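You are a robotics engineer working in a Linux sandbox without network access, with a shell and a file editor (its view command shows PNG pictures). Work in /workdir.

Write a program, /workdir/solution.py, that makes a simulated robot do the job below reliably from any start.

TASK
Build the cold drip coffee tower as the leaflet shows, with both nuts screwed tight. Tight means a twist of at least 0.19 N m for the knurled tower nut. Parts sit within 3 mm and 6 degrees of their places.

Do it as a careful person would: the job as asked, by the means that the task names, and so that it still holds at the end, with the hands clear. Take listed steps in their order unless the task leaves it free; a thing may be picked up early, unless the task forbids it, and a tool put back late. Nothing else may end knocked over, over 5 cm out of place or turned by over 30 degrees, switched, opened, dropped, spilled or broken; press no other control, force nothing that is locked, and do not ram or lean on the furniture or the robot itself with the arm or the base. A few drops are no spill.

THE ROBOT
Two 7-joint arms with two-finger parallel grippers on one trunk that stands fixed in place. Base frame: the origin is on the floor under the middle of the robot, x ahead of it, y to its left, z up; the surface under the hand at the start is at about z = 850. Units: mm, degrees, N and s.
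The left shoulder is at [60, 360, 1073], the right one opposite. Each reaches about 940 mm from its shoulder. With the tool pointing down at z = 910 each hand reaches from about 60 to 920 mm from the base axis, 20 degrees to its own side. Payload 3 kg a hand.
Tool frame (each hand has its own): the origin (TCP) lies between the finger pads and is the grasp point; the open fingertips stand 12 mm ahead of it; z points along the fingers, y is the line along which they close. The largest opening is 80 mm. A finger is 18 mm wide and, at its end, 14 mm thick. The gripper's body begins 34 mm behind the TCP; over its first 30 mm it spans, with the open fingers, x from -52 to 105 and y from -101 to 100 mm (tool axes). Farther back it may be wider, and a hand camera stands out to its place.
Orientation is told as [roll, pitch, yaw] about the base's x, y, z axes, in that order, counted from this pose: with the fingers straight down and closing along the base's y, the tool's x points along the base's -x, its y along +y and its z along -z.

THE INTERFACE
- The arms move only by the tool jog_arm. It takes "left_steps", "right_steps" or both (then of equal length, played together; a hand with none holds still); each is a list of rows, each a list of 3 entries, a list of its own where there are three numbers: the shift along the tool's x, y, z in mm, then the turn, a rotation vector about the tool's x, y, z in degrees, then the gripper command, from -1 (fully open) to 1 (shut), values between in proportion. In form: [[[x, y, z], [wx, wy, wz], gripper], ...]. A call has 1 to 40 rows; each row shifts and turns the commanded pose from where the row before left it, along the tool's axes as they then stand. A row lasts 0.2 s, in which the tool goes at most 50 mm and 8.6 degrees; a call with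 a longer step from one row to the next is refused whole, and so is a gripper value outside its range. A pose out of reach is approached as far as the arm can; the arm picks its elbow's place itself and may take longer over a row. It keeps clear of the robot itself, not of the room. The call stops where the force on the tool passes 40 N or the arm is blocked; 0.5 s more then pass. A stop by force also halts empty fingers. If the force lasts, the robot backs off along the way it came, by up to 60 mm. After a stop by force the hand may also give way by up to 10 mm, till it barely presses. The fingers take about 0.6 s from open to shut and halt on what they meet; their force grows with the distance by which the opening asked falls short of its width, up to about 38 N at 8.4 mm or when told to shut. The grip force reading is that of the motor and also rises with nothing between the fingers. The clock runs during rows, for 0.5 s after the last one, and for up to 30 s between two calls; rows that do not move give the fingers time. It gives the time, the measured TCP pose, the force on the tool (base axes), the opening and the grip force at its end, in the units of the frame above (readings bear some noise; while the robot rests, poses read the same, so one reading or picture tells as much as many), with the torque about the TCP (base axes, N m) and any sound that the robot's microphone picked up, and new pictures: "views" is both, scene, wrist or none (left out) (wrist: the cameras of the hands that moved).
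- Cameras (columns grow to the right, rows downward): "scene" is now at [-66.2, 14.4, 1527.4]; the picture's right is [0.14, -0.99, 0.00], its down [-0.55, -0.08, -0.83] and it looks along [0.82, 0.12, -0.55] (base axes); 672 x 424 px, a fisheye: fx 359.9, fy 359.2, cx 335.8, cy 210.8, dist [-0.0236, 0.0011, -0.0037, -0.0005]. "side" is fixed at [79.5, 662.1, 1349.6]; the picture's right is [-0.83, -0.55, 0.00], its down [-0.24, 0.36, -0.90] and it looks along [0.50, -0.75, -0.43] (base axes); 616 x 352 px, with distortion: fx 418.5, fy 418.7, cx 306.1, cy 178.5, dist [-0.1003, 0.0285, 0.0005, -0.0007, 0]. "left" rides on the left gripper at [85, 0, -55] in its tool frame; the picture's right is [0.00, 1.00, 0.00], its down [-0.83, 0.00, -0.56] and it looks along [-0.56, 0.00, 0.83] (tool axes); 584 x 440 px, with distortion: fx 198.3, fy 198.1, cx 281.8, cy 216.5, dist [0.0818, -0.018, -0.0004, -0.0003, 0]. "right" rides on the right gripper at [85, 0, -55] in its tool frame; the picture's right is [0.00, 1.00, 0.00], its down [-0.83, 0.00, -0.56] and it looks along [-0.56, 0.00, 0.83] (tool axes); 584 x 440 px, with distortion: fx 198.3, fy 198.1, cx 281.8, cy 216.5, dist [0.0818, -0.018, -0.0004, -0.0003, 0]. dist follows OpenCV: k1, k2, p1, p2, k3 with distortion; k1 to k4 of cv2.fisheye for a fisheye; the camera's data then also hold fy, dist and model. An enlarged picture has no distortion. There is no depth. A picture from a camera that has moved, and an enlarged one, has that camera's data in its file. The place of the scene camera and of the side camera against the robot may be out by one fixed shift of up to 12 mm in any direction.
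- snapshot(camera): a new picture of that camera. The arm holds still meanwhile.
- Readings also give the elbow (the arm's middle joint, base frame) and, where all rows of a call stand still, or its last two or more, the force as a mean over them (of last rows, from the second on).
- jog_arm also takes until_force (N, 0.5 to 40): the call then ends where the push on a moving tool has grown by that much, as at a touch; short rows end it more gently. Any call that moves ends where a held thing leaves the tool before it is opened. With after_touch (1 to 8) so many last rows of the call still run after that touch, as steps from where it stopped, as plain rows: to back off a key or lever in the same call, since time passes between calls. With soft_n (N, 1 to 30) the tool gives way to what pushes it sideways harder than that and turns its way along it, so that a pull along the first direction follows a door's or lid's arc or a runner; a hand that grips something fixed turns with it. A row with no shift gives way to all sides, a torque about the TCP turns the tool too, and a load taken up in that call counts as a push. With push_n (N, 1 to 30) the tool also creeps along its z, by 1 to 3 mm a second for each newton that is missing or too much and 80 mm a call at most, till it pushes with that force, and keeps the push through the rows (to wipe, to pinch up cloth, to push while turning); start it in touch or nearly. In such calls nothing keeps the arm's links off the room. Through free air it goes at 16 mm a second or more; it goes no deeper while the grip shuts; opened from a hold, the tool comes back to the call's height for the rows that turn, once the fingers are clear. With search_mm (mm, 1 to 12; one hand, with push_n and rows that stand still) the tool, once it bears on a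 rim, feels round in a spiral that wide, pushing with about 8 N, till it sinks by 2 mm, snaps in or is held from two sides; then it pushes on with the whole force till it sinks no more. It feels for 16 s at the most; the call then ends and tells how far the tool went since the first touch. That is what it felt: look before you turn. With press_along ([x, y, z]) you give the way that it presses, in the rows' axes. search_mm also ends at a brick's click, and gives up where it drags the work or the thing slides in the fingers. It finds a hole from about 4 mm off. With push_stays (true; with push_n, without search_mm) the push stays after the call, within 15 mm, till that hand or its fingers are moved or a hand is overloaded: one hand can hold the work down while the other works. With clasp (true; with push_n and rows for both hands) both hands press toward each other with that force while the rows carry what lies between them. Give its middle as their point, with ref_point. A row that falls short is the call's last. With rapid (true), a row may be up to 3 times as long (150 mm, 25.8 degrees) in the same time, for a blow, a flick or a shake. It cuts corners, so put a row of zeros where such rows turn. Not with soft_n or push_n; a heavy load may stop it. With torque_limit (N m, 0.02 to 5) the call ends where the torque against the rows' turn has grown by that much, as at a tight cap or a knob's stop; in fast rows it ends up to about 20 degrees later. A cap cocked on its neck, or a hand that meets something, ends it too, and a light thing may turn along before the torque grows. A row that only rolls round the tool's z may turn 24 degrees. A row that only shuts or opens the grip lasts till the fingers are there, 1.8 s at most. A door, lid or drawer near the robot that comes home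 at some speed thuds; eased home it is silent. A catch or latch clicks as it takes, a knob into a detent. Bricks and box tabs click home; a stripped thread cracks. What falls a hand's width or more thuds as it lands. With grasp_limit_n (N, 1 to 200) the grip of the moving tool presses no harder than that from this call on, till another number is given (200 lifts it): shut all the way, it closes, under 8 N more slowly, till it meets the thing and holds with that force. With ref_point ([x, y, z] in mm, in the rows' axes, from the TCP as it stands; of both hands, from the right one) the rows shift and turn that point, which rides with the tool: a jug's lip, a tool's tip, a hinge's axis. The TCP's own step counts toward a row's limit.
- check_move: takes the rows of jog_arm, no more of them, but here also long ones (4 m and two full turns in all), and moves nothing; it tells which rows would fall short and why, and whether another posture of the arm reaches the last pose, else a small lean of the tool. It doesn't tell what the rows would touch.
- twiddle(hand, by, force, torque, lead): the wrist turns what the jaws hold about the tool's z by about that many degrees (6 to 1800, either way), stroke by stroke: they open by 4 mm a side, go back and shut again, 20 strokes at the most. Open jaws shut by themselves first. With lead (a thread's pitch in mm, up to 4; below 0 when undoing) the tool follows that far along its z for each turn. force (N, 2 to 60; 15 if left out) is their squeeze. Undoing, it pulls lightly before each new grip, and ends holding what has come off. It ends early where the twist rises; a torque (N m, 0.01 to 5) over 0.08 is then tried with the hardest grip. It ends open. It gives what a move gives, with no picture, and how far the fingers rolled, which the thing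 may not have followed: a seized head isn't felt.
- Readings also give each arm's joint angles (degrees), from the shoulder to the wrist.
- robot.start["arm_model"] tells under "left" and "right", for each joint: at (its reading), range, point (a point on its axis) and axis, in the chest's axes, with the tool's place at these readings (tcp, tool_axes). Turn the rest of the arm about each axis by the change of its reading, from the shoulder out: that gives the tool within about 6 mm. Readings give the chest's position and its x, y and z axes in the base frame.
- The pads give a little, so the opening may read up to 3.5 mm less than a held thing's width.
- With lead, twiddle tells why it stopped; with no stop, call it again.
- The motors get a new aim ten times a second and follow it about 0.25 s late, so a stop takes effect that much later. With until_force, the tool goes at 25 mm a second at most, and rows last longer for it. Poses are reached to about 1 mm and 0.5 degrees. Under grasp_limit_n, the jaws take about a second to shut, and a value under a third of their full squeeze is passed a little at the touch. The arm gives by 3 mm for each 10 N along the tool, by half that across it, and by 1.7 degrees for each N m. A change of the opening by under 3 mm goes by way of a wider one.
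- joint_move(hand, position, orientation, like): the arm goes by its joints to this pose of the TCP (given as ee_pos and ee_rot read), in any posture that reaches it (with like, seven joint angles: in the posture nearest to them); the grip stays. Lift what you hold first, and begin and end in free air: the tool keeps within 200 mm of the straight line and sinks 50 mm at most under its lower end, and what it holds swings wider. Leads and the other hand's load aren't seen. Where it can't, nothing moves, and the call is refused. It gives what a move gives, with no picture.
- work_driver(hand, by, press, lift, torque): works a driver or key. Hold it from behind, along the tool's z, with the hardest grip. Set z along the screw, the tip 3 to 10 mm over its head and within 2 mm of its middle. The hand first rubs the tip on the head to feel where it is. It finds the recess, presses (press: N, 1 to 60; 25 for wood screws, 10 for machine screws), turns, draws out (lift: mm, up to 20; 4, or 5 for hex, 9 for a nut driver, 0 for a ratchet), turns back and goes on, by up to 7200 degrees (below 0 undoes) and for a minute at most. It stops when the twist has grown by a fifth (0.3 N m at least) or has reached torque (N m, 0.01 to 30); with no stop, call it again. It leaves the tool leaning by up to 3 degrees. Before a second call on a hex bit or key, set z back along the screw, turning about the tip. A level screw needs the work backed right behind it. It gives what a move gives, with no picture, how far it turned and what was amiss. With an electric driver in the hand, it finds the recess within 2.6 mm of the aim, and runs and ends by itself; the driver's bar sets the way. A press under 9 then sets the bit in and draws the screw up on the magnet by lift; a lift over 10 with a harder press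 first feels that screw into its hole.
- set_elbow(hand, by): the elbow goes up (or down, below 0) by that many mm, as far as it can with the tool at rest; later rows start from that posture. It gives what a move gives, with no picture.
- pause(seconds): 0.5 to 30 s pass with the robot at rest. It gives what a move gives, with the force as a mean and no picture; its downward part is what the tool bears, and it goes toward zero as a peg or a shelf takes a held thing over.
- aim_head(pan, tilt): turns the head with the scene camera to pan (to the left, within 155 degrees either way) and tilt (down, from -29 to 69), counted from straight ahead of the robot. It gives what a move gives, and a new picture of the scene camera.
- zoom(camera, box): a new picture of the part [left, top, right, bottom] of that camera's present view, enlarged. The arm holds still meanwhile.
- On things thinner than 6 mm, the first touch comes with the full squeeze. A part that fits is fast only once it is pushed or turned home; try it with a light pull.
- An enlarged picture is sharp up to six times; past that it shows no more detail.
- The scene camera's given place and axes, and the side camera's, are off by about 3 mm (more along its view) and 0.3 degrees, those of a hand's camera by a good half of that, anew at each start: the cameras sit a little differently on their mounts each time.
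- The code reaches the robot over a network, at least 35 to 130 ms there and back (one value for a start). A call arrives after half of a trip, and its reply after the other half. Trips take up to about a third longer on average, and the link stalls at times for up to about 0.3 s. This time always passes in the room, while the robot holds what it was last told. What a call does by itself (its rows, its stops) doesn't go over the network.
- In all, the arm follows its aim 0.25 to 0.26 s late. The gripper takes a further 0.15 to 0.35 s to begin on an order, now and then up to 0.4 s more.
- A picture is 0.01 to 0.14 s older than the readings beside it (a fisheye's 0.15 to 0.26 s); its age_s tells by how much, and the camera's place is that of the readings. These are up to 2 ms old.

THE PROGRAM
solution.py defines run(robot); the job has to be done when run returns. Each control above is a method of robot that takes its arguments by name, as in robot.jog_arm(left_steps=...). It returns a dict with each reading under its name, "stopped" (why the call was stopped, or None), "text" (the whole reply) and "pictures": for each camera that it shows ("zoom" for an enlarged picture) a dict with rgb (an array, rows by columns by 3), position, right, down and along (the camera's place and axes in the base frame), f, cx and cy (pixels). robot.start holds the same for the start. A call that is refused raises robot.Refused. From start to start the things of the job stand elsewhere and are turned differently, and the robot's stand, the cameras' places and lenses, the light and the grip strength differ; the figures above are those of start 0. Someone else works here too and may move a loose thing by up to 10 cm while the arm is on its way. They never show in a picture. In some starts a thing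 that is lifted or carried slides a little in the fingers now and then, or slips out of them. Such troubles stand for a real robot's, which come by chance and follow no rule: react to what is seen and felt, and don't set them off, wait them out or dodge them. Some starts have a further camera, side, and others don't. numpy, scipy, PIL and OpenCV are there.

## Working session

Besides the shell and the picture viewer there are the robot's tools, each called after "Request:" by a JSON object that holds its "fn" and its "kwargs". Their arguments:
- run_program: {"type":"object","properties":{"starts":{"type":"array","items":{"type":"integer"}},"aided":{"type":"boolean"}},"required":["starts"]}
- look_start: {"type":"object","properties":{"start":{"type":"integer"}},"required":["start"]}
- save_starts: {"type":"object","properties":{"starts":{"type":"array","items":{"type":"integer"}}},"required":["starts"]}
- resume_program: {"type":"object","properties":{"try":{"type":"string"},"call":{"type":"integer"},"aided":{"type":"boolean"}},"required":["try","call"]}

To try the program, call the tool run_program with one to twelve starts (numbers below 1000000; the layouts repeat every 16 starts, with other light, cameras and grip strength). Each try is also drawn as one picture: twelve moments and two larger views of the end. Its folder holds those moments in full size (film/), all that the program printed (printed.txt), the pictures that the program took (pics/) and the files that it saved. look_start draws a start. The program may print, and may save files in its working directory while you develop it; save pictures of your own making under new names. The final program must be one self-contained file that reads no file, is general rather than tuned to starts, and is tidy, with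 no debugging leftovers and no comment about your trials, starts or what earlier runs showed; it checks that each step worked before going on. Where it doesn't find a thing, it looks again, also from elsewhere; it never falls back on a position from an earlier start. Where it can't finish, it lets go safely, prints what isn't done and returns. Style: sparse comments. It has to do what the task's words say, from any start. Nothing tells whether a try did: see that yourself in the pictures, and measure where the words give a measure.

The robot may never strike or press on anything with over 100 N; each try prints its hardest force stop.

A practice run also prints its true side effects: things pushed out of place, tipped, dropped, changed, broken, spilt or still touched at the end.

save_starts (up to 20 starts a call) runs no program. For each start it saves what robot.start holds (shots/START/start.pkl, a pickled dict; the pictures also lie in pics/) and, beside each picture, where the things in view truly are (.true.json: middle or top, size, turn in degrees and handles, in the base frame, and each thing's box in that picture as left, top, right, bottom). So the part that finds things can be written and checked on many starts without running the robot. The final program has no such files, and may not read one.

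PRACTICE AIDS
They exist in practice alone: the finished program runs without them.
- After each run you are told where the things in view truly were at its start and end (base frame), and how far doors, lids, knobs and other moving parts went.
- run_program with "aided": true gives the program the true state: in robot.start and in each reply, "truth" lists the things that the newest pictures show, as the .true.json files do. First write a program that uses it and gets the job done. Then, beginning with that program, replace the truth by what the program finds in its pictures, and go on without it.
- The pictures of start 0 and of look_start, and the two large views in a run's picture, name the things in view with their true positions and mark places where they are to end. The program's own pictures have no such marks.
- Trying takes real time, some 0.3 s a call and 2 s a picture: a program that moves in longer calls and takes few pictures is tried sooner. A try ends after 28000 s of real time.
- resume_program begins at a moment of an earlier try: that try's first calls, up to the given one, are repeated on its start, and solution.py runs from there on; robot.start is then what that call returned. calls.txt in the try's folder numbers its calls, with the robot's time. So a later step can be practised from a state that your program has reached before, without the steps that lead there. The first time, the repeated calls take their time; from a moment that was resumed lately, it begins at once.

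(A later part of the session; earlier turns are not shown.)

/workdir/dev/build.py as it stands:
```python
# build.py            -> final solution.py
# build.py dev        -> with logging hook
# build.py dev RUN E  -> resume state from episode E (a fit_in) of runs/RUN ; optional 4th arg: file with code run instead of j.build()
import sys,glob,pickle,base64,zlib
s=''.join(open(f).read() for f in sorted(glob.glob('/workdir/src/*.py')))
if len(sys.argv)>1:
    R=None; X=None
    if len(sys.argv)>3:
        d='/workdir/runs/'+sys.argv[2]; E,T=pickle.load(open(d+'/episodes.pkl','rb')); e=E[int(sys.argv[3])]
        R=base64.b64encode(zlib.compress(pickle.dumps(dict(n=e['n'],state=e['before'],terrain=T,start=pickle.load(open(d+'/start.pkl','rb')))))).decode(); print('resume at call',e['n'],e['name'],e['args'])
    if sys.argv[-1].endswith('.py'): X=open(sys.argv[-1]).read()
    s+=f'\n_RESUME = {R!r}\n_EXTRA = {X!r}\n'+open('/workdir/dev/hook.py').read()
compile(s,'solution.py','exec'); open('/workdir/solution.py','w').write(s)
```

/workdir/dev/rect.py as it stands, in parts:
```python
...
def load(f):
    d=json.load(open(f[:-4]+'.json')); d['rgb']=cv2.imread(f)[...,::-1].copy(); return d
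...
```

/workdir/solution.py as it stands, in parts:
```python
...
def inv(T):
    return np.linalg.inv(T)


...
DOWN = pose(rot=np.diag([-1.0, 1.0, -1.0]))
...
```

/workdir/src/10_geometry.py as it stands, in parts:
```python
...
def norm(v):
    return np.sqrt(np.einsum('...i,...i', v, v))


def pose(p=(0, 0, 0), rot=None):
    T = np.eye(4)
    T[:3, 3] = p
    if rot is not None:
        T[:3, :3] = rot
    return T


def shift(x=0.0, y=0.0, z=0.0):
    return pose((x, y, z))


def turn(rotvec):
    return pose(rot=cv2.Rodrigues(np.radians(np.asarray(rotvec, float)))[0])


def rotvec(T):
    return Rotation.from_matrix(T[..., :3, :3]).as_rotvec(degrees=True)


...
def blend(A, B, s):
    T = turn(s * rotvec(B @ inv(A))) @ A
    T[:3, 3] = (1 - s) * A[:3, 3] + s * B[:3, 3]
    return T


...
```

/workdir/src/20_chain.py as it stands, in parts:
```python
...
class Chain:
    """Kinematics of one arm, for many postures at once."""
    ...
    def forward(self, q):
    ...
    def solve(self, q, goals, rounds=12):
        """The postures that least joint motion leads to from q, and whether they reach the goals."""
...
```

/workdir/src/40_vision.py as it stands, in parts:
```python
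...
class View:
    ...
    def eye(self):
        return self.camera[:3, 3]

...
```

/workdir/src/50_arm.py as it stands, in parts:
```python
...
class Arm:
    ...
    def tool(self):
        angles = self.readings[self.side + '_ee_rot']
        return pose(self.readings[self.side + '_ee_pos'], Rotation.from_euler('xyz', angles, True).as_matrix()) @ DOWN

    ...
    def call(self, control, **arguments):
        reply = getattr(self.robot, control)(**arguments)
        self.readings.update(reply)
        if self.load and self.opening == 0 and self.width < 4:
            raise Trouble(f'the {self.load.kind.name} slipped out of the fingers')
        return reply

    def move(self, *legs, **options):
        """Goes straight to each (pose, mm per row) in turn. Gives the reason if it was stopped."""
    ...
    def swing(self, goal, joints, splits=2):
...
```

```bash
cd /workdir; dev/lg 012 246 270 | cut -c1-150 | grep -E "uf|push|TEXT|hold"; cat > /tmp/exp.py <<'E'
a=j.arms[1]; rng=np.random.default_rng(0); out=[]
G=shift(520,-120,1150)@turn(40*Z)@DOWN
a.move((G,30))
def rows(goal,n=1,z=0,**k):
    T=a.tool; P=[blend(T,goal,i/n) for i in range(n+1)]+[goal]*z
    a.call('jog_arm',right_steps=[[(inv(x)@y)[:3,3].tolist(),rotvec(inv(x)@y).tolist(),-1] for x,y in zip(P,P[1:])],**k)
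globals().update(a=a,rows=rows)
M={'one':lambda g:rows(g),'zero4':lambda g:rows(g,1,4),'zero12':lambda g:rows(g,1,12),'uf':lambda g:rows(g,3,0,until_force=5),'joint':lambda g:a.swing(g,a.joints),
   'pos':lambda g:rows(pose(g[:3,3],a.tool[:3,:3])),'soft':lambda g:rows(g,3,0,soft_n=3),'rapid':lambda g:rows(g,rapid=True),'none':lambda g:rows(a.tool),'pause':lambda g:a.call('pause',seconds=1)}
for name,f in M.items():
    for i in range(16):
        g=shift(z=-3*((i+1)//2 if i<8 else 8-(i+1)//2))@G; b=a.tool,a.joints
        try: f(g)
        except Exception as e: print(name,e); break
        out.append((name,g,*b,a.tool,a.joints))
pickle.dump(out,open('exp.pkl','wb'))
E
python3 dev/build.py dev /tmp/exp.py
```

```text
 246 403.5 . jog_a l 18 {'uf': 5} [511.9 -91.4 1098.2] [-0.4 -6.4 -11.6] F [1.0 -0.2 0.2] T [0.0 0.0 -0.02] w 58.6 stopped in row 9 (left hand): the f
 249 404.8 < refit_hold d[0.35 -0.11 -0.17] r[-0.25 6.35 -0.16] TE [-0.4 0.7 -1.7] tilt 7 yaw -160.0
 254 411.9 . jog_a l 18 {'uf': 5} [511.0 -90.5 1104.0] [-0.3 -12.7 -10.7] F [0.9 -1.2 -0.6] T [-0.02 0.0 -0.04] w 58.6 stopped in row 9 (left hand): t
 258 414.0 < refit_hold d[-0.07 0.05 0.07] r[0.1 -0.54 -0.05] TE [-0.5 1.2 -0.7] tilt 1 yaw -160.0
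 263 424.9 . jog_a l 18 {'uf': 5} [511.1 -90.6 1007.0] [-0.3 -12.0 -10.7] F [0.6 -0.3 2.4] T [-0.14 0.0 0.04] w 58.6 stopped in row 12 (left hand): th
```

Request:
{"fn": "run_program", "kwargs": {"starts": [0], "aided": true}}

```text
start 0: the program ran to its end; ended at 212 s after 161 calls; force stops 0; side effects: none; picture: runs/013_start0/film.png
truly, at the start (base frame, mm): tower base middle [513.0, -92.0, 979.0], turned 20.0 degrees; glass carafe middle [765.0, -240.0, 886.0], turned 10.0 degrees; carafe funnel middle [687.0, -112.0, 858.0], turned -34.0 degrees; brass column middle [695.0, 240.0, 908.0], turned -90.0 degrees; brass column middle [695.0, 190.0, 908.0], turned -90.0 degrees; brass column middle [695.0, 140.0, 908.0], turned -90.0 degrees; brass column middle [695.0, 90.0, 908.0], turned -90.0 degrees; dark shelf middle [615.0, 165.0, 873.0], turned -90.0 degrees; pale shelf middle [525.0, 165.0, 873.0], turned -90.0 degrees; grounds glass middle [574.0, -308.0, 894.0], turned -14.0 degrees; filter disc middle [682.0, -437.0, 874.0], turned -88.0 degrees; drip spreader middle [820.0, -105.0, 858.0], turned -83.0 degrees; drip valve middle [485.0, -253.0, 882.0], turned -180.0 degrees; tank bung middle [465.0, 235.0, 864.0], turned 109.0 degrees; water tank middle [610.0, -224.0, 904.0], turned -45.0 degrees; tank lid middle [566.0, -413.0, 870.0], turned -123.0 degrees
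truly, at the end (base frame, mm): tower base middle [513.0, -92.0, 979.0], turned 20.0 degrees; glass carafe middle [765.0, -240.0, 886.0], turned 10.0 degrees; carafe funnel middle [687.0, -112.0, 858.0], turned -34.0 degrees; brass column middle [695.0, 240.0, 908.0], turned -90.0 degrees; brass column middle [695.0, 190.0, 908.0], turned -90.0 degrees; brass column middle [695.0, 140.0, 908.0], turned -90.0 degrees; brass column middle [695.0, 90.0, 908.0], turned -90.0 degrees; dark shelf middle [615.0, 165.0, 873.0], turned -90.0 degrees; pale shelf middle [525.0, 165.0, 873.0], turned -90.0 degrees; grounds glass middle [574.0, -308.0, 894.0], turned -14.0 degrees; filter disc middle [682.0, -437.0, 874.0], turned -88.0 degrees; drip spreader middle [820.0, -105.0, 858.0], turned -83.0 degrees; drip valve middle [485.0, -253.0, 882.0], turned -180.0 degrees; tank bung middle [465.0, 235.0, 864.0], turned 109.0 degrees; water tank middle [610.0, -224.0, 904.0], turned -45.0 degrees; tank lid middle [566.0, -413.0, 870.0], turned -123.0 degrees
built 0 calls 161 t 212 pics 0 cpu 1 real 146 mem ['101', '100']
```

```bash
cd /workdir; cat > /tmp/x.py <<'E'
exec(open('/workdir/dev/off.py').read())
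O=pickle.load(open('runs/013_start0/exp.pkl','rb'))
for n in dict.fromkeys(o[0] for o in O):
    L=[o for o in O if o[0]==n]; ref=2 if n in('none','pause') else 1
    e=np.array([np.r_[o[4][:3,3]-o[ref][:3,3],rotvec(o[4]@inv(o[ref]))] for o in L])
    print(n,'rms',np.sqrt((e**2).mean(0)),'xy',norm(e[:,:2]).round(1))
for n in ('one','none'):
  for o in [o for o in O if o[0]==n][:10]: print(n,(o[1][:3,3]-o[2][:3,3]).round(1),(o[4][:3,3]-o[2][:3,3]).round(1),(o[5]-o[3]).round(1))
E
python3 /tmp/x.py
```

```text
one rms [0.5  0.51 0.59 0.25 0.2  0.2 ] xy [0.1 0.4 1.4 0.2 0.8 0.8 0.3 0.7 1.  1.  0.6 0.7 0.4 0.5 0.5 0.7]
zero4 rms [0.58 0.6  0.39 0.16 0.17 0.22] xy [0.3 1.1 0.2 1.3 0.6 0.9 1.2 0.7 0.6 0.7 1.  0.4 0.9 1.1 0.6 0.8]
zero12 rms [0.49 0.46 0.37 0.24 0.22 0.2 ] xy [0.4 0.8 0.4 0.6 0.6 0.4 0.5 0.7 0.7 0.9 0.1 0.9 0.9 0.6 0.5 0.9]
uf rms [0.5  0.42 0.55 0.23 0.22 0.23] xy [0.4 0.4 0.6 0.7 0.4 0.4 0.8 0.7 0.3 0.3 1.4 0.6 0.6 1.  0.5 0.3]
joint rms [0.17 0.2  0.29 0.11 0.1  0.08] xy [0.4 0.2 0.1 0.4 0.3 0.4 0.3 0.2 0.2 0.4 0.2 0.2 0.2 0.2 0.1 0.2]
pos rms [0.37 0.59 0.51 0.08 0.1  0.  ] xy [0.8 0.6 0.4 0.6 0.4 0.5 0.5 0.6 0.5 1.1 1.1 0.7 0.8 0.8 0.8 0.4]
soft rms [0.27 0.47 0.34 0.11 0.17 0.  ] xy [0.4 0.7 0.2 0.6 0.6 0.6 0.4 0.7 0.5 0.7 0.7 0.5 0.4 0.6 0.3 0.4]
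rapid rms [0.29 0.46 0.41 0.2  0.2  0.  ] xy [0.4 0.9 0.5 0.5 0.5 0.7 0.2 0.1 0.9 0.5 0.4 0.4 0.1 0.6 0.7 0.5]
none rms [0.   0.05 0.04 0.   0.   0.  ] xy [0.  0.1 0.1 0.  0.  0.  0.  0.  0.  0.  0.  0.  0.1 0.1 0.  0. ]
pause rms [0.   0.04 0.   0.   0.   0.  ] xy [0.  0.  0.1 0.  0.  0.  0.  0.  0.  0.  0.  0.1 0.  0.  0.  0. ]
one [-0.7 -0.9  0.3] [-0.6 -0.8  0.6] [ 0.  -0.2  0.   0.   0.   0.1 -0.1]
one [-0.1 -0.1 -3.3] [ 0.2  0.1 -3.1] [ 0.   0.1 -0.1  0.5  0.3 -0.6 -0.6]
one [-0.3 -0.2 -0.2] [-1.2 -1.3 -0.4] [-0.1 -0.3  0.   0.3  0.  -0.1 -0.1]
one [ 0.9  1.1 -2.8] [ 1.1  1.2 -3. ] [ 0.   0.4  0.2  0.  -0.5 -0.1  1. ]
one [-0.2 -0.1  0.2] [-1.  -0.3  0.2] [ 0.1 -0.3 -0.1  0.3  0.5 -0.3 -0.9]
one [ 0.8  0.2 -3. ] [ 1.6  0.4 -3.9] [-0.1  0.4  0.   0.2  0.  -0.4  0. ]
one [-0.8 -0.2  0.9] [-1.1 -0.3  1.8] [ 0.  -0.2  0.1 -0.1 -0.5  0.4  0.9]
one [ 0.3  0.1 -3.9] [ 1.   0.1 -3.4] [ 0.   0.3  0.   0.2  0.  -0.5 -0.1]
one [-0.7  0.  -0.5] [-1.1  0.9 -0.7] [ 0.1 -0.2 -0.1  0.3  0.5 -0.3 -0.7]
one [ 0.4 -0.9  3.2] [-0.2 -1.7  3.9] [-0.1 -0.2  0.  -0.3  0.   0.5 -0.1]
none [-0.2 -0.5 -0.7] [ 0.   0.  -0.1] [ 0.   0.   0.   0.   0.  -0.1  0. ]
none [-0.2 -0.5 -3.6] [0.  0.1 0.1] [0. 0. 0. 0. 0. 0. 0.]
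none [-0.2 -0.6 -3.7] [ 0.  -0.1  0. ] [0. 0. 0. 0. 0. 0. 0.]
none [-0.2 -0.5 -6.7] [0. 0. 0.] [0. 0. 0. 0. 0. 0. 0.]
none [-0.2 -0.5 -6.7] [0. 0. 0.] [0. 0. 0. 0. 0. 0. 0.]
none [-0.2 -0.5 -9.7] [0. 0. 0.] [0. 0. 0. 0. 0. 0. 0.]
none [-0.2 -0.5 -9.7] [0. 0. 0.] [0. 0. 0. 0. 0. 0. 0.]
none [ -0.2  -0.5 -12.7] [0. 0. 0.] [0. 0. 0. 0. 0. 0. 0.]
none [ -0.2  -0.5 -12.7] [0. 0. 0.] [0. 0. 0. 0. 0. 0. 0.]
none [-0.2 -0.5 -9.7] [0. 0. 0.] [0. 0. 0. 0. 0. 0. 0.]
```

```bash
cd /workdir; cat > /tmp/x.py <<'E'
exec(open('/workdir/dev/off.py').read())
O=pickle.load(open('runs/013_start0/exp.pkl','rb')); ch=Chain(pickle.load(open('runs/013_start0/start.pkl','rb')),'right')
for n in ('one','zero12','pos'):
  L=[o for o in O if o[0]==n]; C=L[0][2]
  for o in L[:14]:
    g=o[1] if n!='pos' else pose(o[1][:3,3],o[2][:3,:3]); d=inv(o[2])@g; C=C@d
    F=ch.forward(o[3][None])[0][0]; dq=(ch.solve(o[3][None],(F@blend(np.eye(4),d,10))[None],20)[0][0]-o[3])/10
    print(n,'cum err',(o[4][:3,3]-C[:3,3]).round(1),rotvec(o[4]@inv(C)).round(1),'dq cmd',dq,'got',(o[5]-o[3]).round(1))
E
python3 /tmp/x.py | sed -E 's/ +/ /g'
```

```text
one cum err [0.1 0.1 0.3] [-0.1 0. -0.1] dq cmd [-0.02 -0.17 -0.07 0.14 0.11 0.06 -0.33] got [ 0. -0.2 0. 0. 0. 0.1 -0.1]
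one cum err [0.4 0.3 0.5] [0.1 0.1 0.1] dq cmd [ 0. 0.02 -0.04 0.48 0.13 -0.57 -0.19] got [ 0. 0.1 -0.1 0.5 0.3 -0.6 -0.6]
one cum err [-0.5 -0.8 0.3] [0.3 0.1 0.3] dq cmd [ 0. -0.02 0.07 0.04 -0.22 0.04 0.33] got [-0.1 -0.3 0. 0.3 0. -0.1 -0.1]
one cum err [-0.3 -0.7 0.1] [-0.1 0.1 0. ] dq cmd [ 0.03 0.33 0.12 0.03 -0.26 -0.3 0.44] got [ 0. 0.4 0.2 0. -0.5 -0.1 1. ]
one cum err [-1.1 -0.9 0.1] [0.2 0.1 0.2] dq cmd [-0. -0.11 -0.11 0.13 0.36 -0.12 -0.53] got [ 0.1 -0.3 -0.1 0.3 0.5 -0.3 -0.9]
one cum err [-0.3 -0.7 -0.8] [0.4 0.2 0.4] dq cmd [-0.01 0.26 0.07 0.15 -0.26 -0.34 0.36] got [-0.1 0.4 0. 0.2 0. -0.4 0. ]
one cum err [-0.6 -0.8 0.1] [0.1 0.2 0.1] dq cmd [ 0.01 -0.12 0.07 -0.01 -0.2 0.19 0.34] got [ 0. -0.2 0.1 -0.1 -0.5 0.4 0.9]
one cum err [ 0.1 -0.8 0.6] [-0.2 0.2 -0.2] dq cmd [ 0.01 0.09 -0.08 0.51 0.25 -0.74 -0.48] got [ 0. 0.3 0. 0.2 0. -0.5 -0.1]
one cum err [-0.3 0.1 0.4] [0. 0.3 0. ] dq cmd [ 0.02 -0.18 -0.07 0.31 0.28 -0.27 -0.45] got [ 0.1 -0.2 -0.1 0.3 0.5 -0.3 -0.7]
one cum err [-0.9 -0.7 1.1] [0.2 0.3 0.2] dq cmd [-0.05 -0.03 0. -0.45 -0.22 0.53 0.23] got [-0.1 -0.2 0. -0.3 0. 0.5 -0.1]
one cum err [-0.5 -0.3 1.4] [ 0.1 -0.2 0.4] dq cmd [ 0.02 0.21 0.11 -0.14 -0.25 -0.01 0.41] got [ 0.1 0. 0.2 0.1 -0.6 -0.4 0.5]
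one cum err [-0.4 -1. 0.7] [0.2 0.2 0.3] dq cmd [-0.05 0.12 -0.12 -0.6 0.39 0.9 -0.05] got [-0.2 0.2 -0.3 -0.7 0.7 1.1 -0.3]
one cum err [-0.6 -0.6 -0.1] [-0. 0. 0.2] dq cmd [ 0.05 -0.14 0.12 0.12 -0.34 -0.26 0.19] got [ 0.1 -0.1 0.3 0.2 -0.6 -0.4 0.6]
one cum err [-0.6 -0.1 1.1] [ 0.3 -0.2 0.1] dq cmd [-0.04 -0. -0.12 -0.57 0.28 0.65 -0.31] got [ 0. -0.3 -0.2 -0.4 0.5 0.4 -0.4]
zero12 cum err [0.4 0. 0.5] [-0.2 -0.4 0.1] dq cmd [-0.01 -0.09 0.06 0.14 -0.31 -0.01 0.25] got [ 0. -0.3 0.1 0.4 -0.6 -0.4 0.3]
zero12 cum err [-0.3 -0.3 -0.2] [ 0.1 -0.3 -0.3] dq cmd [-0.01 0.2 -0.07 0.24 0.33 -0.14 -0.1 ] got [ 0. 0.1 -0.1 0.3 0.6 -0.2 0.2]
zero12 cum err [ 0.1 -0.4 0.2] [-0.1 -0.2 -0.2] dq cmd [ 0.04 0.14 0.07 -0.26 -0.34 0.15 -0.19] got [ 0. 0.3 0.1 -0.4 -0.5 0.3 -0.2]
zero12 cum err [ 0.7 -0.5 0.2] [-0.3 -0.1 -0.1] dq cmd [ 0.01 -0.06 -0.01 0.61 0.17 -0.72 0.01] got [ 0. 0.1 0. 0.4 0. -0.5 0. ]
zero12 cum err [ 0.6 0.1 -0.1] [-0. -0. 0.] dq cmd [ 0.01 -0.19 -0.02 0.25 0.18 -0.23 0.02] got [ 0. -0.2 -0.1 0.2 0.5 -0.2 -0.2]
zero12 cum err [ 0.4 -0.3 -0. ] [-0.2 -0.4 0.1] dq cmd [-0.02 0.06 0.06 0.33 -0.34 -0.35 0.27] got [ 0. -0.2 0.1 0.7 -0.6 -0.8 0.3]
zero12 cum err [ 0.3 -0.8 -0. ] [ 0.1 -0.3 -0.3] dq cmd [-0.01 0.24 -0.06 -0.31 0.32 0.36 -0.07] got [-0.1 0.2 -0.1 -0.3 0.6 0.4 0. ]
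zero12 cum err [ 0.1 -0.2 -0.3] [-0.1 -0.2 -0.2] dq cmd [ 0.06 0.16 0.1 0.26 -0.35 -0.39 -0.11] got [ 0.1 0.2 0.2 0.2 -0.5 -0.2 0. ]
zero12 cum err [-0.2 0.4 -0.6] [-0.3 -0.1 -0.1] dq cmd [-0.04 -0.11 -0.08 0.12 0.16 -0.18 -0.08] got [0. 0. 0. 0. 0. 0. 0.]
zero12 cum err [ 0.2 -0.4 -0.2] [-0. -0. 0.] dq cmd [-0.05 -0.16 -0.08 -0.27 0.16 0.26 -0.07] got [-0.1 -0.2 -0.2 -0.3 0.5 0.3 -0.5]
zero12 cum err [ 0.3 -0.3 0.4] [-0.2 -0.4 0.1] dq cmd [ 0.06 0.02 0.15 0.03 -0.32 -0.01 0.41] got [ 0.1 -0.1 0.2 0.3 -0.6 -0.4 0.5]
zero12 cum err [ 0.8 -1.1 -0.2] [ 0.1 -0.3 -0.3] dq cmd [-0.03 0.12 -0.09 -0.54 0.32 0.71 -0.09] got [-0.1 0.1 -0.2 -0.5 0.6 0.7 0. ]
zero12 cum err [-0.1 -0.8 0.2] [-0.1 -0.2 -0.2] dq cmd [ 0.08 -0.01 0.12 -0.09 -0.31 0.12 -0.1 ] got [ 0.1 0. 0.2 -0.2 -0.5 0.3 -0.1]
zero12 cum err [ 0.3 -1.2 0.2] [-0.3 -0.1 -0.1] dq cmd [-0.05 -0.03 -0.08 -0.31 0.14 0.17 -0.06] got [-0.1 0.1 -0.1 -0.5 0. 0.4 -0.1]
pos cum err [-0.2 0.8 0.6] [-0. 0. 0.] dq cmd [ 0.01 -0. 0.01 -0.04 0. 0.04 0.02] got [ 0. 0.1 0.1 -0.2 0. 0.2 0.2]
pos cum err [-0.1 0.2 0.2] [-0. 0. 0.] dq cmd [-0.03 0.06 -0.04 0.47 -0.01 -0.52 -0.08] got [ 0. 0. -0.1 0.6 0. -0.6 -0.2]
pos cum err [-0.2 0.6 1.1] [-0. 0. 0.] dq cmd [ 0.03 0.03 0.04 -0.09 0. 0.06 0.06] got [ 0. 0. 0.1 -0.2 0. 0.2 0.1]
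pos cum err [-0.2 0. 0.8] [-0.1 0.1 0. ] dq cmd [-0.02 0.09 -0.02 0.48 -0.01 -0.57 -0.03] got [ 0. 0. -0.1 0.6 0. -0.6 -0.1]
pos cum err [-0.3 0.4 0.9] [-0. 0. 0.] dq cmd [ 0.02 0.04 0.03 -0.09 -0. 0.05 0.06] got [ 0. 0.1 0.1 -0.1 0. 0. 0.1]
pos cum err [-0.3 -0.1 0.3] [-0.1 0.1 0. ] dq cmd [-0.02 0.07 -0.02 0.38 -0.01 -0.45 -0.04] got [ 0. 0. -0.1 0.4 0. -0.4 -0.1]
pos cum err [-0.5 0.4 0.1] [-0. 0. 0.] dq cmd [ 0.02 0.03 0.03 -0.12 -0. 0.09 0.05] got [0. 0. 0.1 0. 0. 0. 0.1]
pos cum err [-0.4 -0.2 0.9] [-0. 0. 0.] dq cmd [-0.02 0.07 -0.03 0.34 -0.01 -0.41 -0.05] got [ 0. 0. -0.1 0.3 0. -0.4 -0.1]
pos cum err [-0.4 0.3 0.1] [-0. 0. 0.] dq cmd [ 0.03 0.05 0.04 0.06 -0. -0.11 0.07] got [ 0. 0.1 0.1 0.1 0. -0.2 0.1]
pos cum err [-0.6 -0.8 0.2] [-0. 0. 0.] dq cmd [-0.03 -0.1 -0.04 -0.45 0.01 0.55 -0.05] got [-0.1 -0.2 -0.1 -0.3 0. 0.6 -0.1]
pos cum err [ 0.3 -0.2 0.2] [-0.1 0.1 0. ] dq cmd [ 0.04 0.12 0.06 -0.12 -0.01 -0. 0.1 ] got [ 0.1 0.3 0.1 -0.4 0. 0. 0.1]
pos cum err [-0.3 0.2 1. ] [-0. 0. 0.] dq cmd [-0.01 -0.24 -0.02 -0.18 0.03 0.42 -0.04] got [ 0. -0.4 0. -0.1 0. 0.5 0. ]
pos cum err [0.2 0.8 0.6] [-0. 0. 0.] dq cmd [-0.03 0.08 -0.03 0.03 -0.01 -0.11 -0.06] got [ 0. 0.3 0. -0.1 0. -0.1 0. ]
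pos cum err [-0.1 0.1 0.2] [-0. 0. 0.] dq cmd [-0.02 -0.17 -0.03 -0.31 0.02 0.48 -0.05] got [-0.1 -0.3 -0.1 -0.1 0. 0.4 -0.1]
```

```bash
cd /workdir; cat > /tmp/exp.py <<'E'
a=j.arms[1]; out=[]
G=shift(520,-120,1150)@turn(40*Z)@DOWN
a.move((G,30)); a.swing(G,a.joints)
R=G[:3,:3].T
for name,d,w,n in (('y+',.15*Y,0*X,20),('y-',-.15*Y,0*X,20),('rx+',0*X,.08*X,16),('rx-',0*X,-.08*X,16),('z-',-.7*Z,0*X,14),('z+',2.3*Z,0*X,14),('J',0,0,0),('z-',-3*Z,0*X,6),('J',0,0,0),('z-',-3*Z,0*X,6)):
    if name=='J': G=shift(.4,.3,.2)@G; a.swing(G,a.joints); out.append((name,a.tool,a.joints))
    for i in range(n):
        a.call('jog_arm',right_steps=[[(R@d).tolist(),(R@w).tolist(),-1]]); out.append((name,a.tool,a.joints))
pickle.dump(out,open('exp.pkl','wb'))
E
python3 dev/build.py dev /tmp/exp.py
```

```text
(no output)
```

Request:
{"fn": "run_program", "kwargs": {"starts": [0], "aided": true}}

```text
start 0: the program ran to its end; ended at 99 s after 116 calls; force stops 0; side effects: none; picture: runs/014_start0/film.png
truly, at the start (base frame, mm): tower base middle [513.0, -92.0, 979.0], turned 20.0 degrees; glass carafe middle [765.0, -240.0, 886.0], turned 10.0 degrees; carafe funnel middle [687.0, -112.0, 858.0], turned -34.0 degrees; brass column middle [695.0, 240.0, 908.0], turned -90.0 degrees; brass column middle [695.0, 190.0, 908.0], turned -90.0 degrees; brass column middle [695.0, 140.0, 908.0], turned -90.0 degrees; brass column middle [695.0, 90.0, 908.0], turned -90.0 degrees; dark shelf middle [615.0, 165.0, 873.0], turned -90.0 degrees; pale shelf middle [525.0, 165.0, 873.0], turned -90.0 degrees; grounds glass middle [574.0, -308.0, 894.0], turned -14.0 degrees; filter disc middle [682.0, -437.0, 874.0], turned -88.0 degrees; drip spreader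 middle [820.0, -105.0, 858.0], turned -83.0 degrees; drip valve middle [485.0, -253.0, 882.0], turned -180.0 degrees; tank bung middle [465.0, 235.0, 864.0], turned 109.0 degrees; water tank middle [610.0, -224.0, 904.0], turned -45.0 degrees; tank lid middle [566.0, -413.0, 870.0], turned -123.0 degrees
truly, at the end (base frame, mm): tower base middle [513.0, -92.0, 979.0], turned 20.0 degrees; glass carafe middle [765.0, -240.0, 886.0], turned 10.0 degrees; carafe funnel middle [687.0, -112.0, 858.0], turned -34.0 degrees; brass column middle [695.0, 240.0, 908.0], turned -90.0 degrees; brass column middle [695.0, 190.0, 908.0], turned -90.0 degrees; brass column middle [695.0, 140.0, 908.0], turned -90.0 degrees; brass column middle [695.0, 90.0, 908.0], turned -90.0 degrees; dark shelf middle [615.0, 165.0, 873.0], turned -90.0 degrees; pale shelf middle [525.0, 165.0, 873.0], turned -90.0 degrees; grounds glass middle [574.0, -308.0, 894.0], turned -14.0 degrees; filter disc middle [682.0, -437.0, 874.0], turned -88.0 degrees; drip spreader middle [820.0, -105.0, 858.0], turned -83.0 degrees; drip valve middle [485.0, -253.0, 882.0], turned -180.0 degrees; tank bung middle [465.0, 235.0, 864.0], turned 109.0 degrees; water tank middle [610.0, -224.0, 904.0], turned -45.0 degrees; tank lid middle [566.0, -413.0, 870.0], turned -123.0 degrees
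built 0 calls 116 t 99 pics 0 cpu 0 real 74 mem ['102', '101']
```

```bash
cd /workdir; cat > /tmp/x.py <<'E'
exec(open('/workdir/dev/off.py').read())
O=pickle.load(open('runs/014_start0/exp.pkl','rb')); G=shift(520,-120,1150)@turn(40*Z)@DOWN
for n,L in itertools.groupby(O,lambda o:o[0]):
    e=np.array([np.r_[o[1][:3,3]-G[:3,3],rotvec(o[1]@inv(G))] for o in L]); print(n)
    for k in range(6):
        if np.ptp(e[:,k])>.15 or len(e)<7: print('  ','x y z rx ry rz'.split()[k],*np.rint(10*e[:,k]).astype(int))
E
python3 /tmp/x.py
```

```text
y+
   x 4 3 3 3 3 3 3 3 1 1 0 0 3 2 2 2 2 2 2 2
   y -3 8 7 7 7 7 7 7 15 15 15 15 19 19 19 19 27 26 27 26
   z 0 -1 -1 0 -1 -1 -1 -1 -2 -2 10 10 -1 -1 -1 -1 -2 -2 -2 -2
y-
   x 2 2 1 1 1 1 1 1 1 1 1 1 5 5 5 5 5 5 5 5
   y 26 16 17 17 17 17 17 17 17 17 17 17 8 8 8 8 8 8 8 8
rx+
   x 5 5 5 3 3 3 3 3 2 7 7 7 6 7 2 2
   y 8 8 8 -5 -4 -4 -4 -4 8 -5 -5 -5 -5 -5 7 6
   z -2 -2 -2 -1 -2 9 8 8 9 -2 -1 -2 -1 -2 10 8
   rx -1 -1 -1 4 4 4 4 4 4 9 9 9 9 9 9 9
rx-
   y 6 4 4 4 4 4 4 4 6 6 6 -3 -3 -3 -2 -2
   z 2 0 1 1 1 1 1 1 1 1 1 2 2 2 2 2
   rx 9 9 9 9 9 9 9 9 4 4 4 4 4 4 -1 -1
z-
   x 0 -1 -1 0 0 -2 0 -1 -3 -3 -2 0 0 0
   y -1 -3 -3 0 0 -4 0 -2 9 9 9 -2 -1 -1
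   z -8 -18 -17 -30 -29 -40 -48 -60 -71 -70 -81 -91 -92 -101
z+
   x -2 -1 -2 -2 -2 -3 -2 -2 -1 0 -1 -2 -2 -1
   y -2 -1 -1 0 -2 0 -2 0 -8 -10 -6 -8 -6 -8
   z -79 -56 -29 -5 18 46 67 88 115 142 157 179 200 221
J
   x 7
   y 3
   z -4
   rx -1
   ry 1
   rz 0
z-
   x 7 4 7 8 5 5
   y 3 3 3 3 3 2
   z -27 -64 -94 -120 -149 -173
   rx -1 -1 -1 -1 -1 -1
   ry 1 1 1 1 1 1
   rz 0 0 0 0 0 0
J
   x 12
   y 3
   z 2
   rx -1
   ry 1
   rz 0
z-
   x 8 -3 -5 -5 2 1
   y 6 4 14 15 5 14
   z -17 -54 -79 -105 -139 -177
   rx -1 -1 -1 -1 -1 -1
   ry 1 1 1 1 1 1
   rz 0 0 0 0 0 0
```

```bash
cd /workdir; cat > /tmp/exp.py <<'E'
a=j.arms[1]; out=[]
a.move((shift(520,-120,1200)@DOWN,30))
for G0 in (shift(520,-120,1230)@turn(40*Z)@DOWN, shift(610,-30,1215)@turn(-30*Z)@DOWN, shift(480,-200,1220)@turn(120*Z)@turn(-45*Y)@DOWN):
  a.move((G0,30)); q=a.joints
  for name,fr,k in (('int',0,{}),('int',0,dict(until_force=5)),('.25',.25,dict(until_force=5)),('.5',.5,dict(until_force=5)),('.75',.75,dict(until_force=5)),('soft',.5,dict(soft_n=3)),('push',.5,dict(push_n=3)),('push',.25,dict(push_n=3)),('J',.5,0)):
    G=shift(fr,fr,0)@G0; R=G[:3,:3].T; a.swing(G,q); L=[a.tool]; t=a.readings['t']
    for i in range(5):
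        if name=='J': a.swing(shift(z=-10*i-10)@G,a.joints)
        elif name=='push':
            if a.tool[2,3]>1175: a.call('jog_arm',right_steps=[[[0,0,0],[0,0,0],-1]]*2,press_along=(R@-Z).tolist(),**k)
        else: a.call('jog_arm',right_steps=[[(R@(-5*Z)).tolist(),[0,0,0],-1]]*2,**k)
        L.append(a.tool)
    out.append((name,G,L,a.readings['t']-t))
pickle.dump(out,open('exp.pkl','wb'))
E
python3 dev/build.py dev /tmp/exp.py
```

```text
(no output)
```

Request:
{"fn": "run_program", "kwargs": {"starts": [0], "aided": true}}

```text
start 0: the program ran to its end; ended at 177 s after 166 calls; force stops 0; side effects: none; picture: runs/015_start0/film.png
truly, at the start (base frame, mm): tower base middle [513.0, -92.0, 979.0], turned 20.0 degrees; glass carafe middle [765.0, -240.0, 886.0], turned 10.0 degrees; carafe funnel middle [687.0, -112.0, 858.0], turned -34.0 degrees; brass column middle [695.0, 240.0, 908.0], turned -90.0 degrees; brass column middle [695.0, 190.0, 908.0], turned -90.0 degrees; brass column middle [695.0, 140.0, 908.0], turned -90.0 degrees; brass column middle [695.0, 90.0, 908.0], turned -90.0 degrees; dark shelf middle [615.0, 165.0, 873.0], turned -90.0 degrees; pale shelf middle [525.0, 165.0, 873.0], turned -90.0 degrees; grounds glass middle [574.0, -308.0, 894.0], turned -14.0 degrees; filter disc middle [682.0, -437.0, 874.0], turned -88.0 degrees; drip spreader middle [820.0, -105.0, 858.0], turned -83.0 degrees; drip valve middle [485.0, -253.0, 882.0], turned -180.0 degrees; tank bung middle [465.0, 235.0, 864.0], turned 109.0 degrees; water tank middle [610.0, -224.0, 904.0], turned -45.0 degrees; tank lid middle [566.0, -413.0, 870.0], turned -123.0 degrees
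truly, at the end (base frame, mm): tower base middle [513.0, -92.0, 979.0], turned 20.0 degrees; glass carafe middle [765.0, -240.0, 886.0], turned 10.0 degrees; carafe funnel middle [687.0, -112.0, 858.0], turned -34.0 degrees; brass column middle [695.0, 240.0, 908.0], turned -90.0 degrees; brass column middle [695.0, 190.0, 908.0], turned -90.0 degrees; brass column middle [695.0, 140.0, 908.0], turned -90.0 degrees; brass column middle [695.0, 90.0, 908.0], turned -90.0 degrees; dark shelf middle [615.0, 165.0, 873.0], turned -90.0 degrees; pale shelf middle [525.0, 165.0, 873.0], turned -90.0 degrees; grounds glass middle [574.0, -308.0, 894.0], turned -14.0 degrees; filter disc middle [682.0, -437.0, 874.0], turned -88.0 degrees; drip spreader middle [820.0, -105.0, 858.0], turned -83.0 degrees; drip valve middle [485.0, -253.0, 882.0], turned -180.0 degrees; tank bung middle [465.0, 235.0, 864.0], turned 109.0 degrees; water tank middle [610.0, -224.0, 904.0], turned -45.0 degrees; tank lid middle [566.0, -413.0, 870.0], turned -123.0 degrees
built 0 calls 166 t 177 pics 0 cpu 1 real 122 mem ['102', '100']
```

```bash
cd /workdir; cat > /tmp/x.py <<'E'
exec(open('/workdir/dev/off.py').read())
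O=pickle.load(open('runs/015_start0/exp.pkl','rb'))
for n,G,L,t in O:
    e=np.rint(10*np.array([T[:3,3]-np.floor(G[:3,3]) for T in L])).astype(int); print(n,'x',*e[:,0],' y',*e[:,1],' z',e[-1,2],f'{t:.1f}s',np.abs([rotvec(T@inv(G)) for T in L]).max().round(1))
E
python3 /tmp/x.py
```

```text
int x -3 0 1 -1 -12 3  y 1 1 -6 6 3 2  z -504 5.1s 0.2
int x -3 -6 -4 -3 -2 -2  y 0 -4 -2 3 3 0  z -500 5.2s 0.2
.25 x 2 4 7 5 4 4  y 1 2 3 3 0 -2  z -499 5.4s 0.2
.5 x 5 10 10 6 12 6  y 3 5 19 15 4 4  z -495 5.4s 0.2
.75 x 8 2 3 3 1 3  y 5 2 3 5 3 5  z -496 5.2s 0.2
soft x 7 9 9 5 5 6  y 5 9 6 8 6 7  z -500 5.1s 0.2
push x 5 2 4 7 4 6  y 7 7 10 -1 11 0  z -122 5.3s 0.2
push x 5 7 5 6 6 4  y 1 1 4 4 3 3  z -122 5.1s 0.2
J x 5 5 6 4 3 5  y 5 5 5 6 5 5  z -503 4.3s 0.2
int x 2 3 2 -1 2 4  y -3 -2 -1 0 3 -5  z -497 5.1s 0.3
int x -2 1 1 3 8 -1  y 4 1 -7 1 5 6  z -496 5.2s 0.3
.25 x 1 13 1 0 2 3  y 3 8 -3 6 5 -3  z -502 5.1s 0.2
.5 x 7 4 5 1 2 3  y 9 8 2 11 4 5  z -498 5.2s 0.2
.75 x 9 8 7 8 8 7  y 5 10 11 2 3 4  z -501 5.1s 0.2
soft x 1 4 1 0 -2 0  y 5 5 5 8 8 4  z -500 5.1s 0.2
push x 9 8 7 7 8 6  y 7 7 7 7 8 10  z -130 5.1s 0.2
push x 7 1 0 1 1 0  y 7 4 4 5 7 9  z -126 5.2s 0.2
J x 10 8 6 7 7 7  y 8 6 9 9 0 4  z -494 4.5s 0.2
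int x -5 -2 -4 -5 -4 -5  y -3 -2 2 11 0 2  z -498 5.2s 0.2
int x -2 0 1 1 10 3  y 1 2 2 1 -5 -6  z -494 5.3s 0.1
.25 x 8 1 1 -2 1 0  y 3 4 3 1 2 2  z -496 5.3s 0.1
.5 x 2 12 11 0 6 3  y 2 4 3 1 0 1  z -498 5.1s 0.1
.75 x 9 5 6 9 14 11  y 8 10 9 10 11 9  z -492 5.1s 0.1
soft x 7 3 3 1 5 3  y 6 7 7 7 5 6  z -497 5.2s 0.1
push x 5 5 5 4 4 5  y 7 4 5 5 4 6  z -107 5.1s 0.1
push x 4 5 7 5 4 5  y 6 6 6 6 7 6  z -109 5.1s 0.1
J x 7 4 6 4 7 3  y 7 6 5 5 5 4  z -504 4.3s 0.1
```

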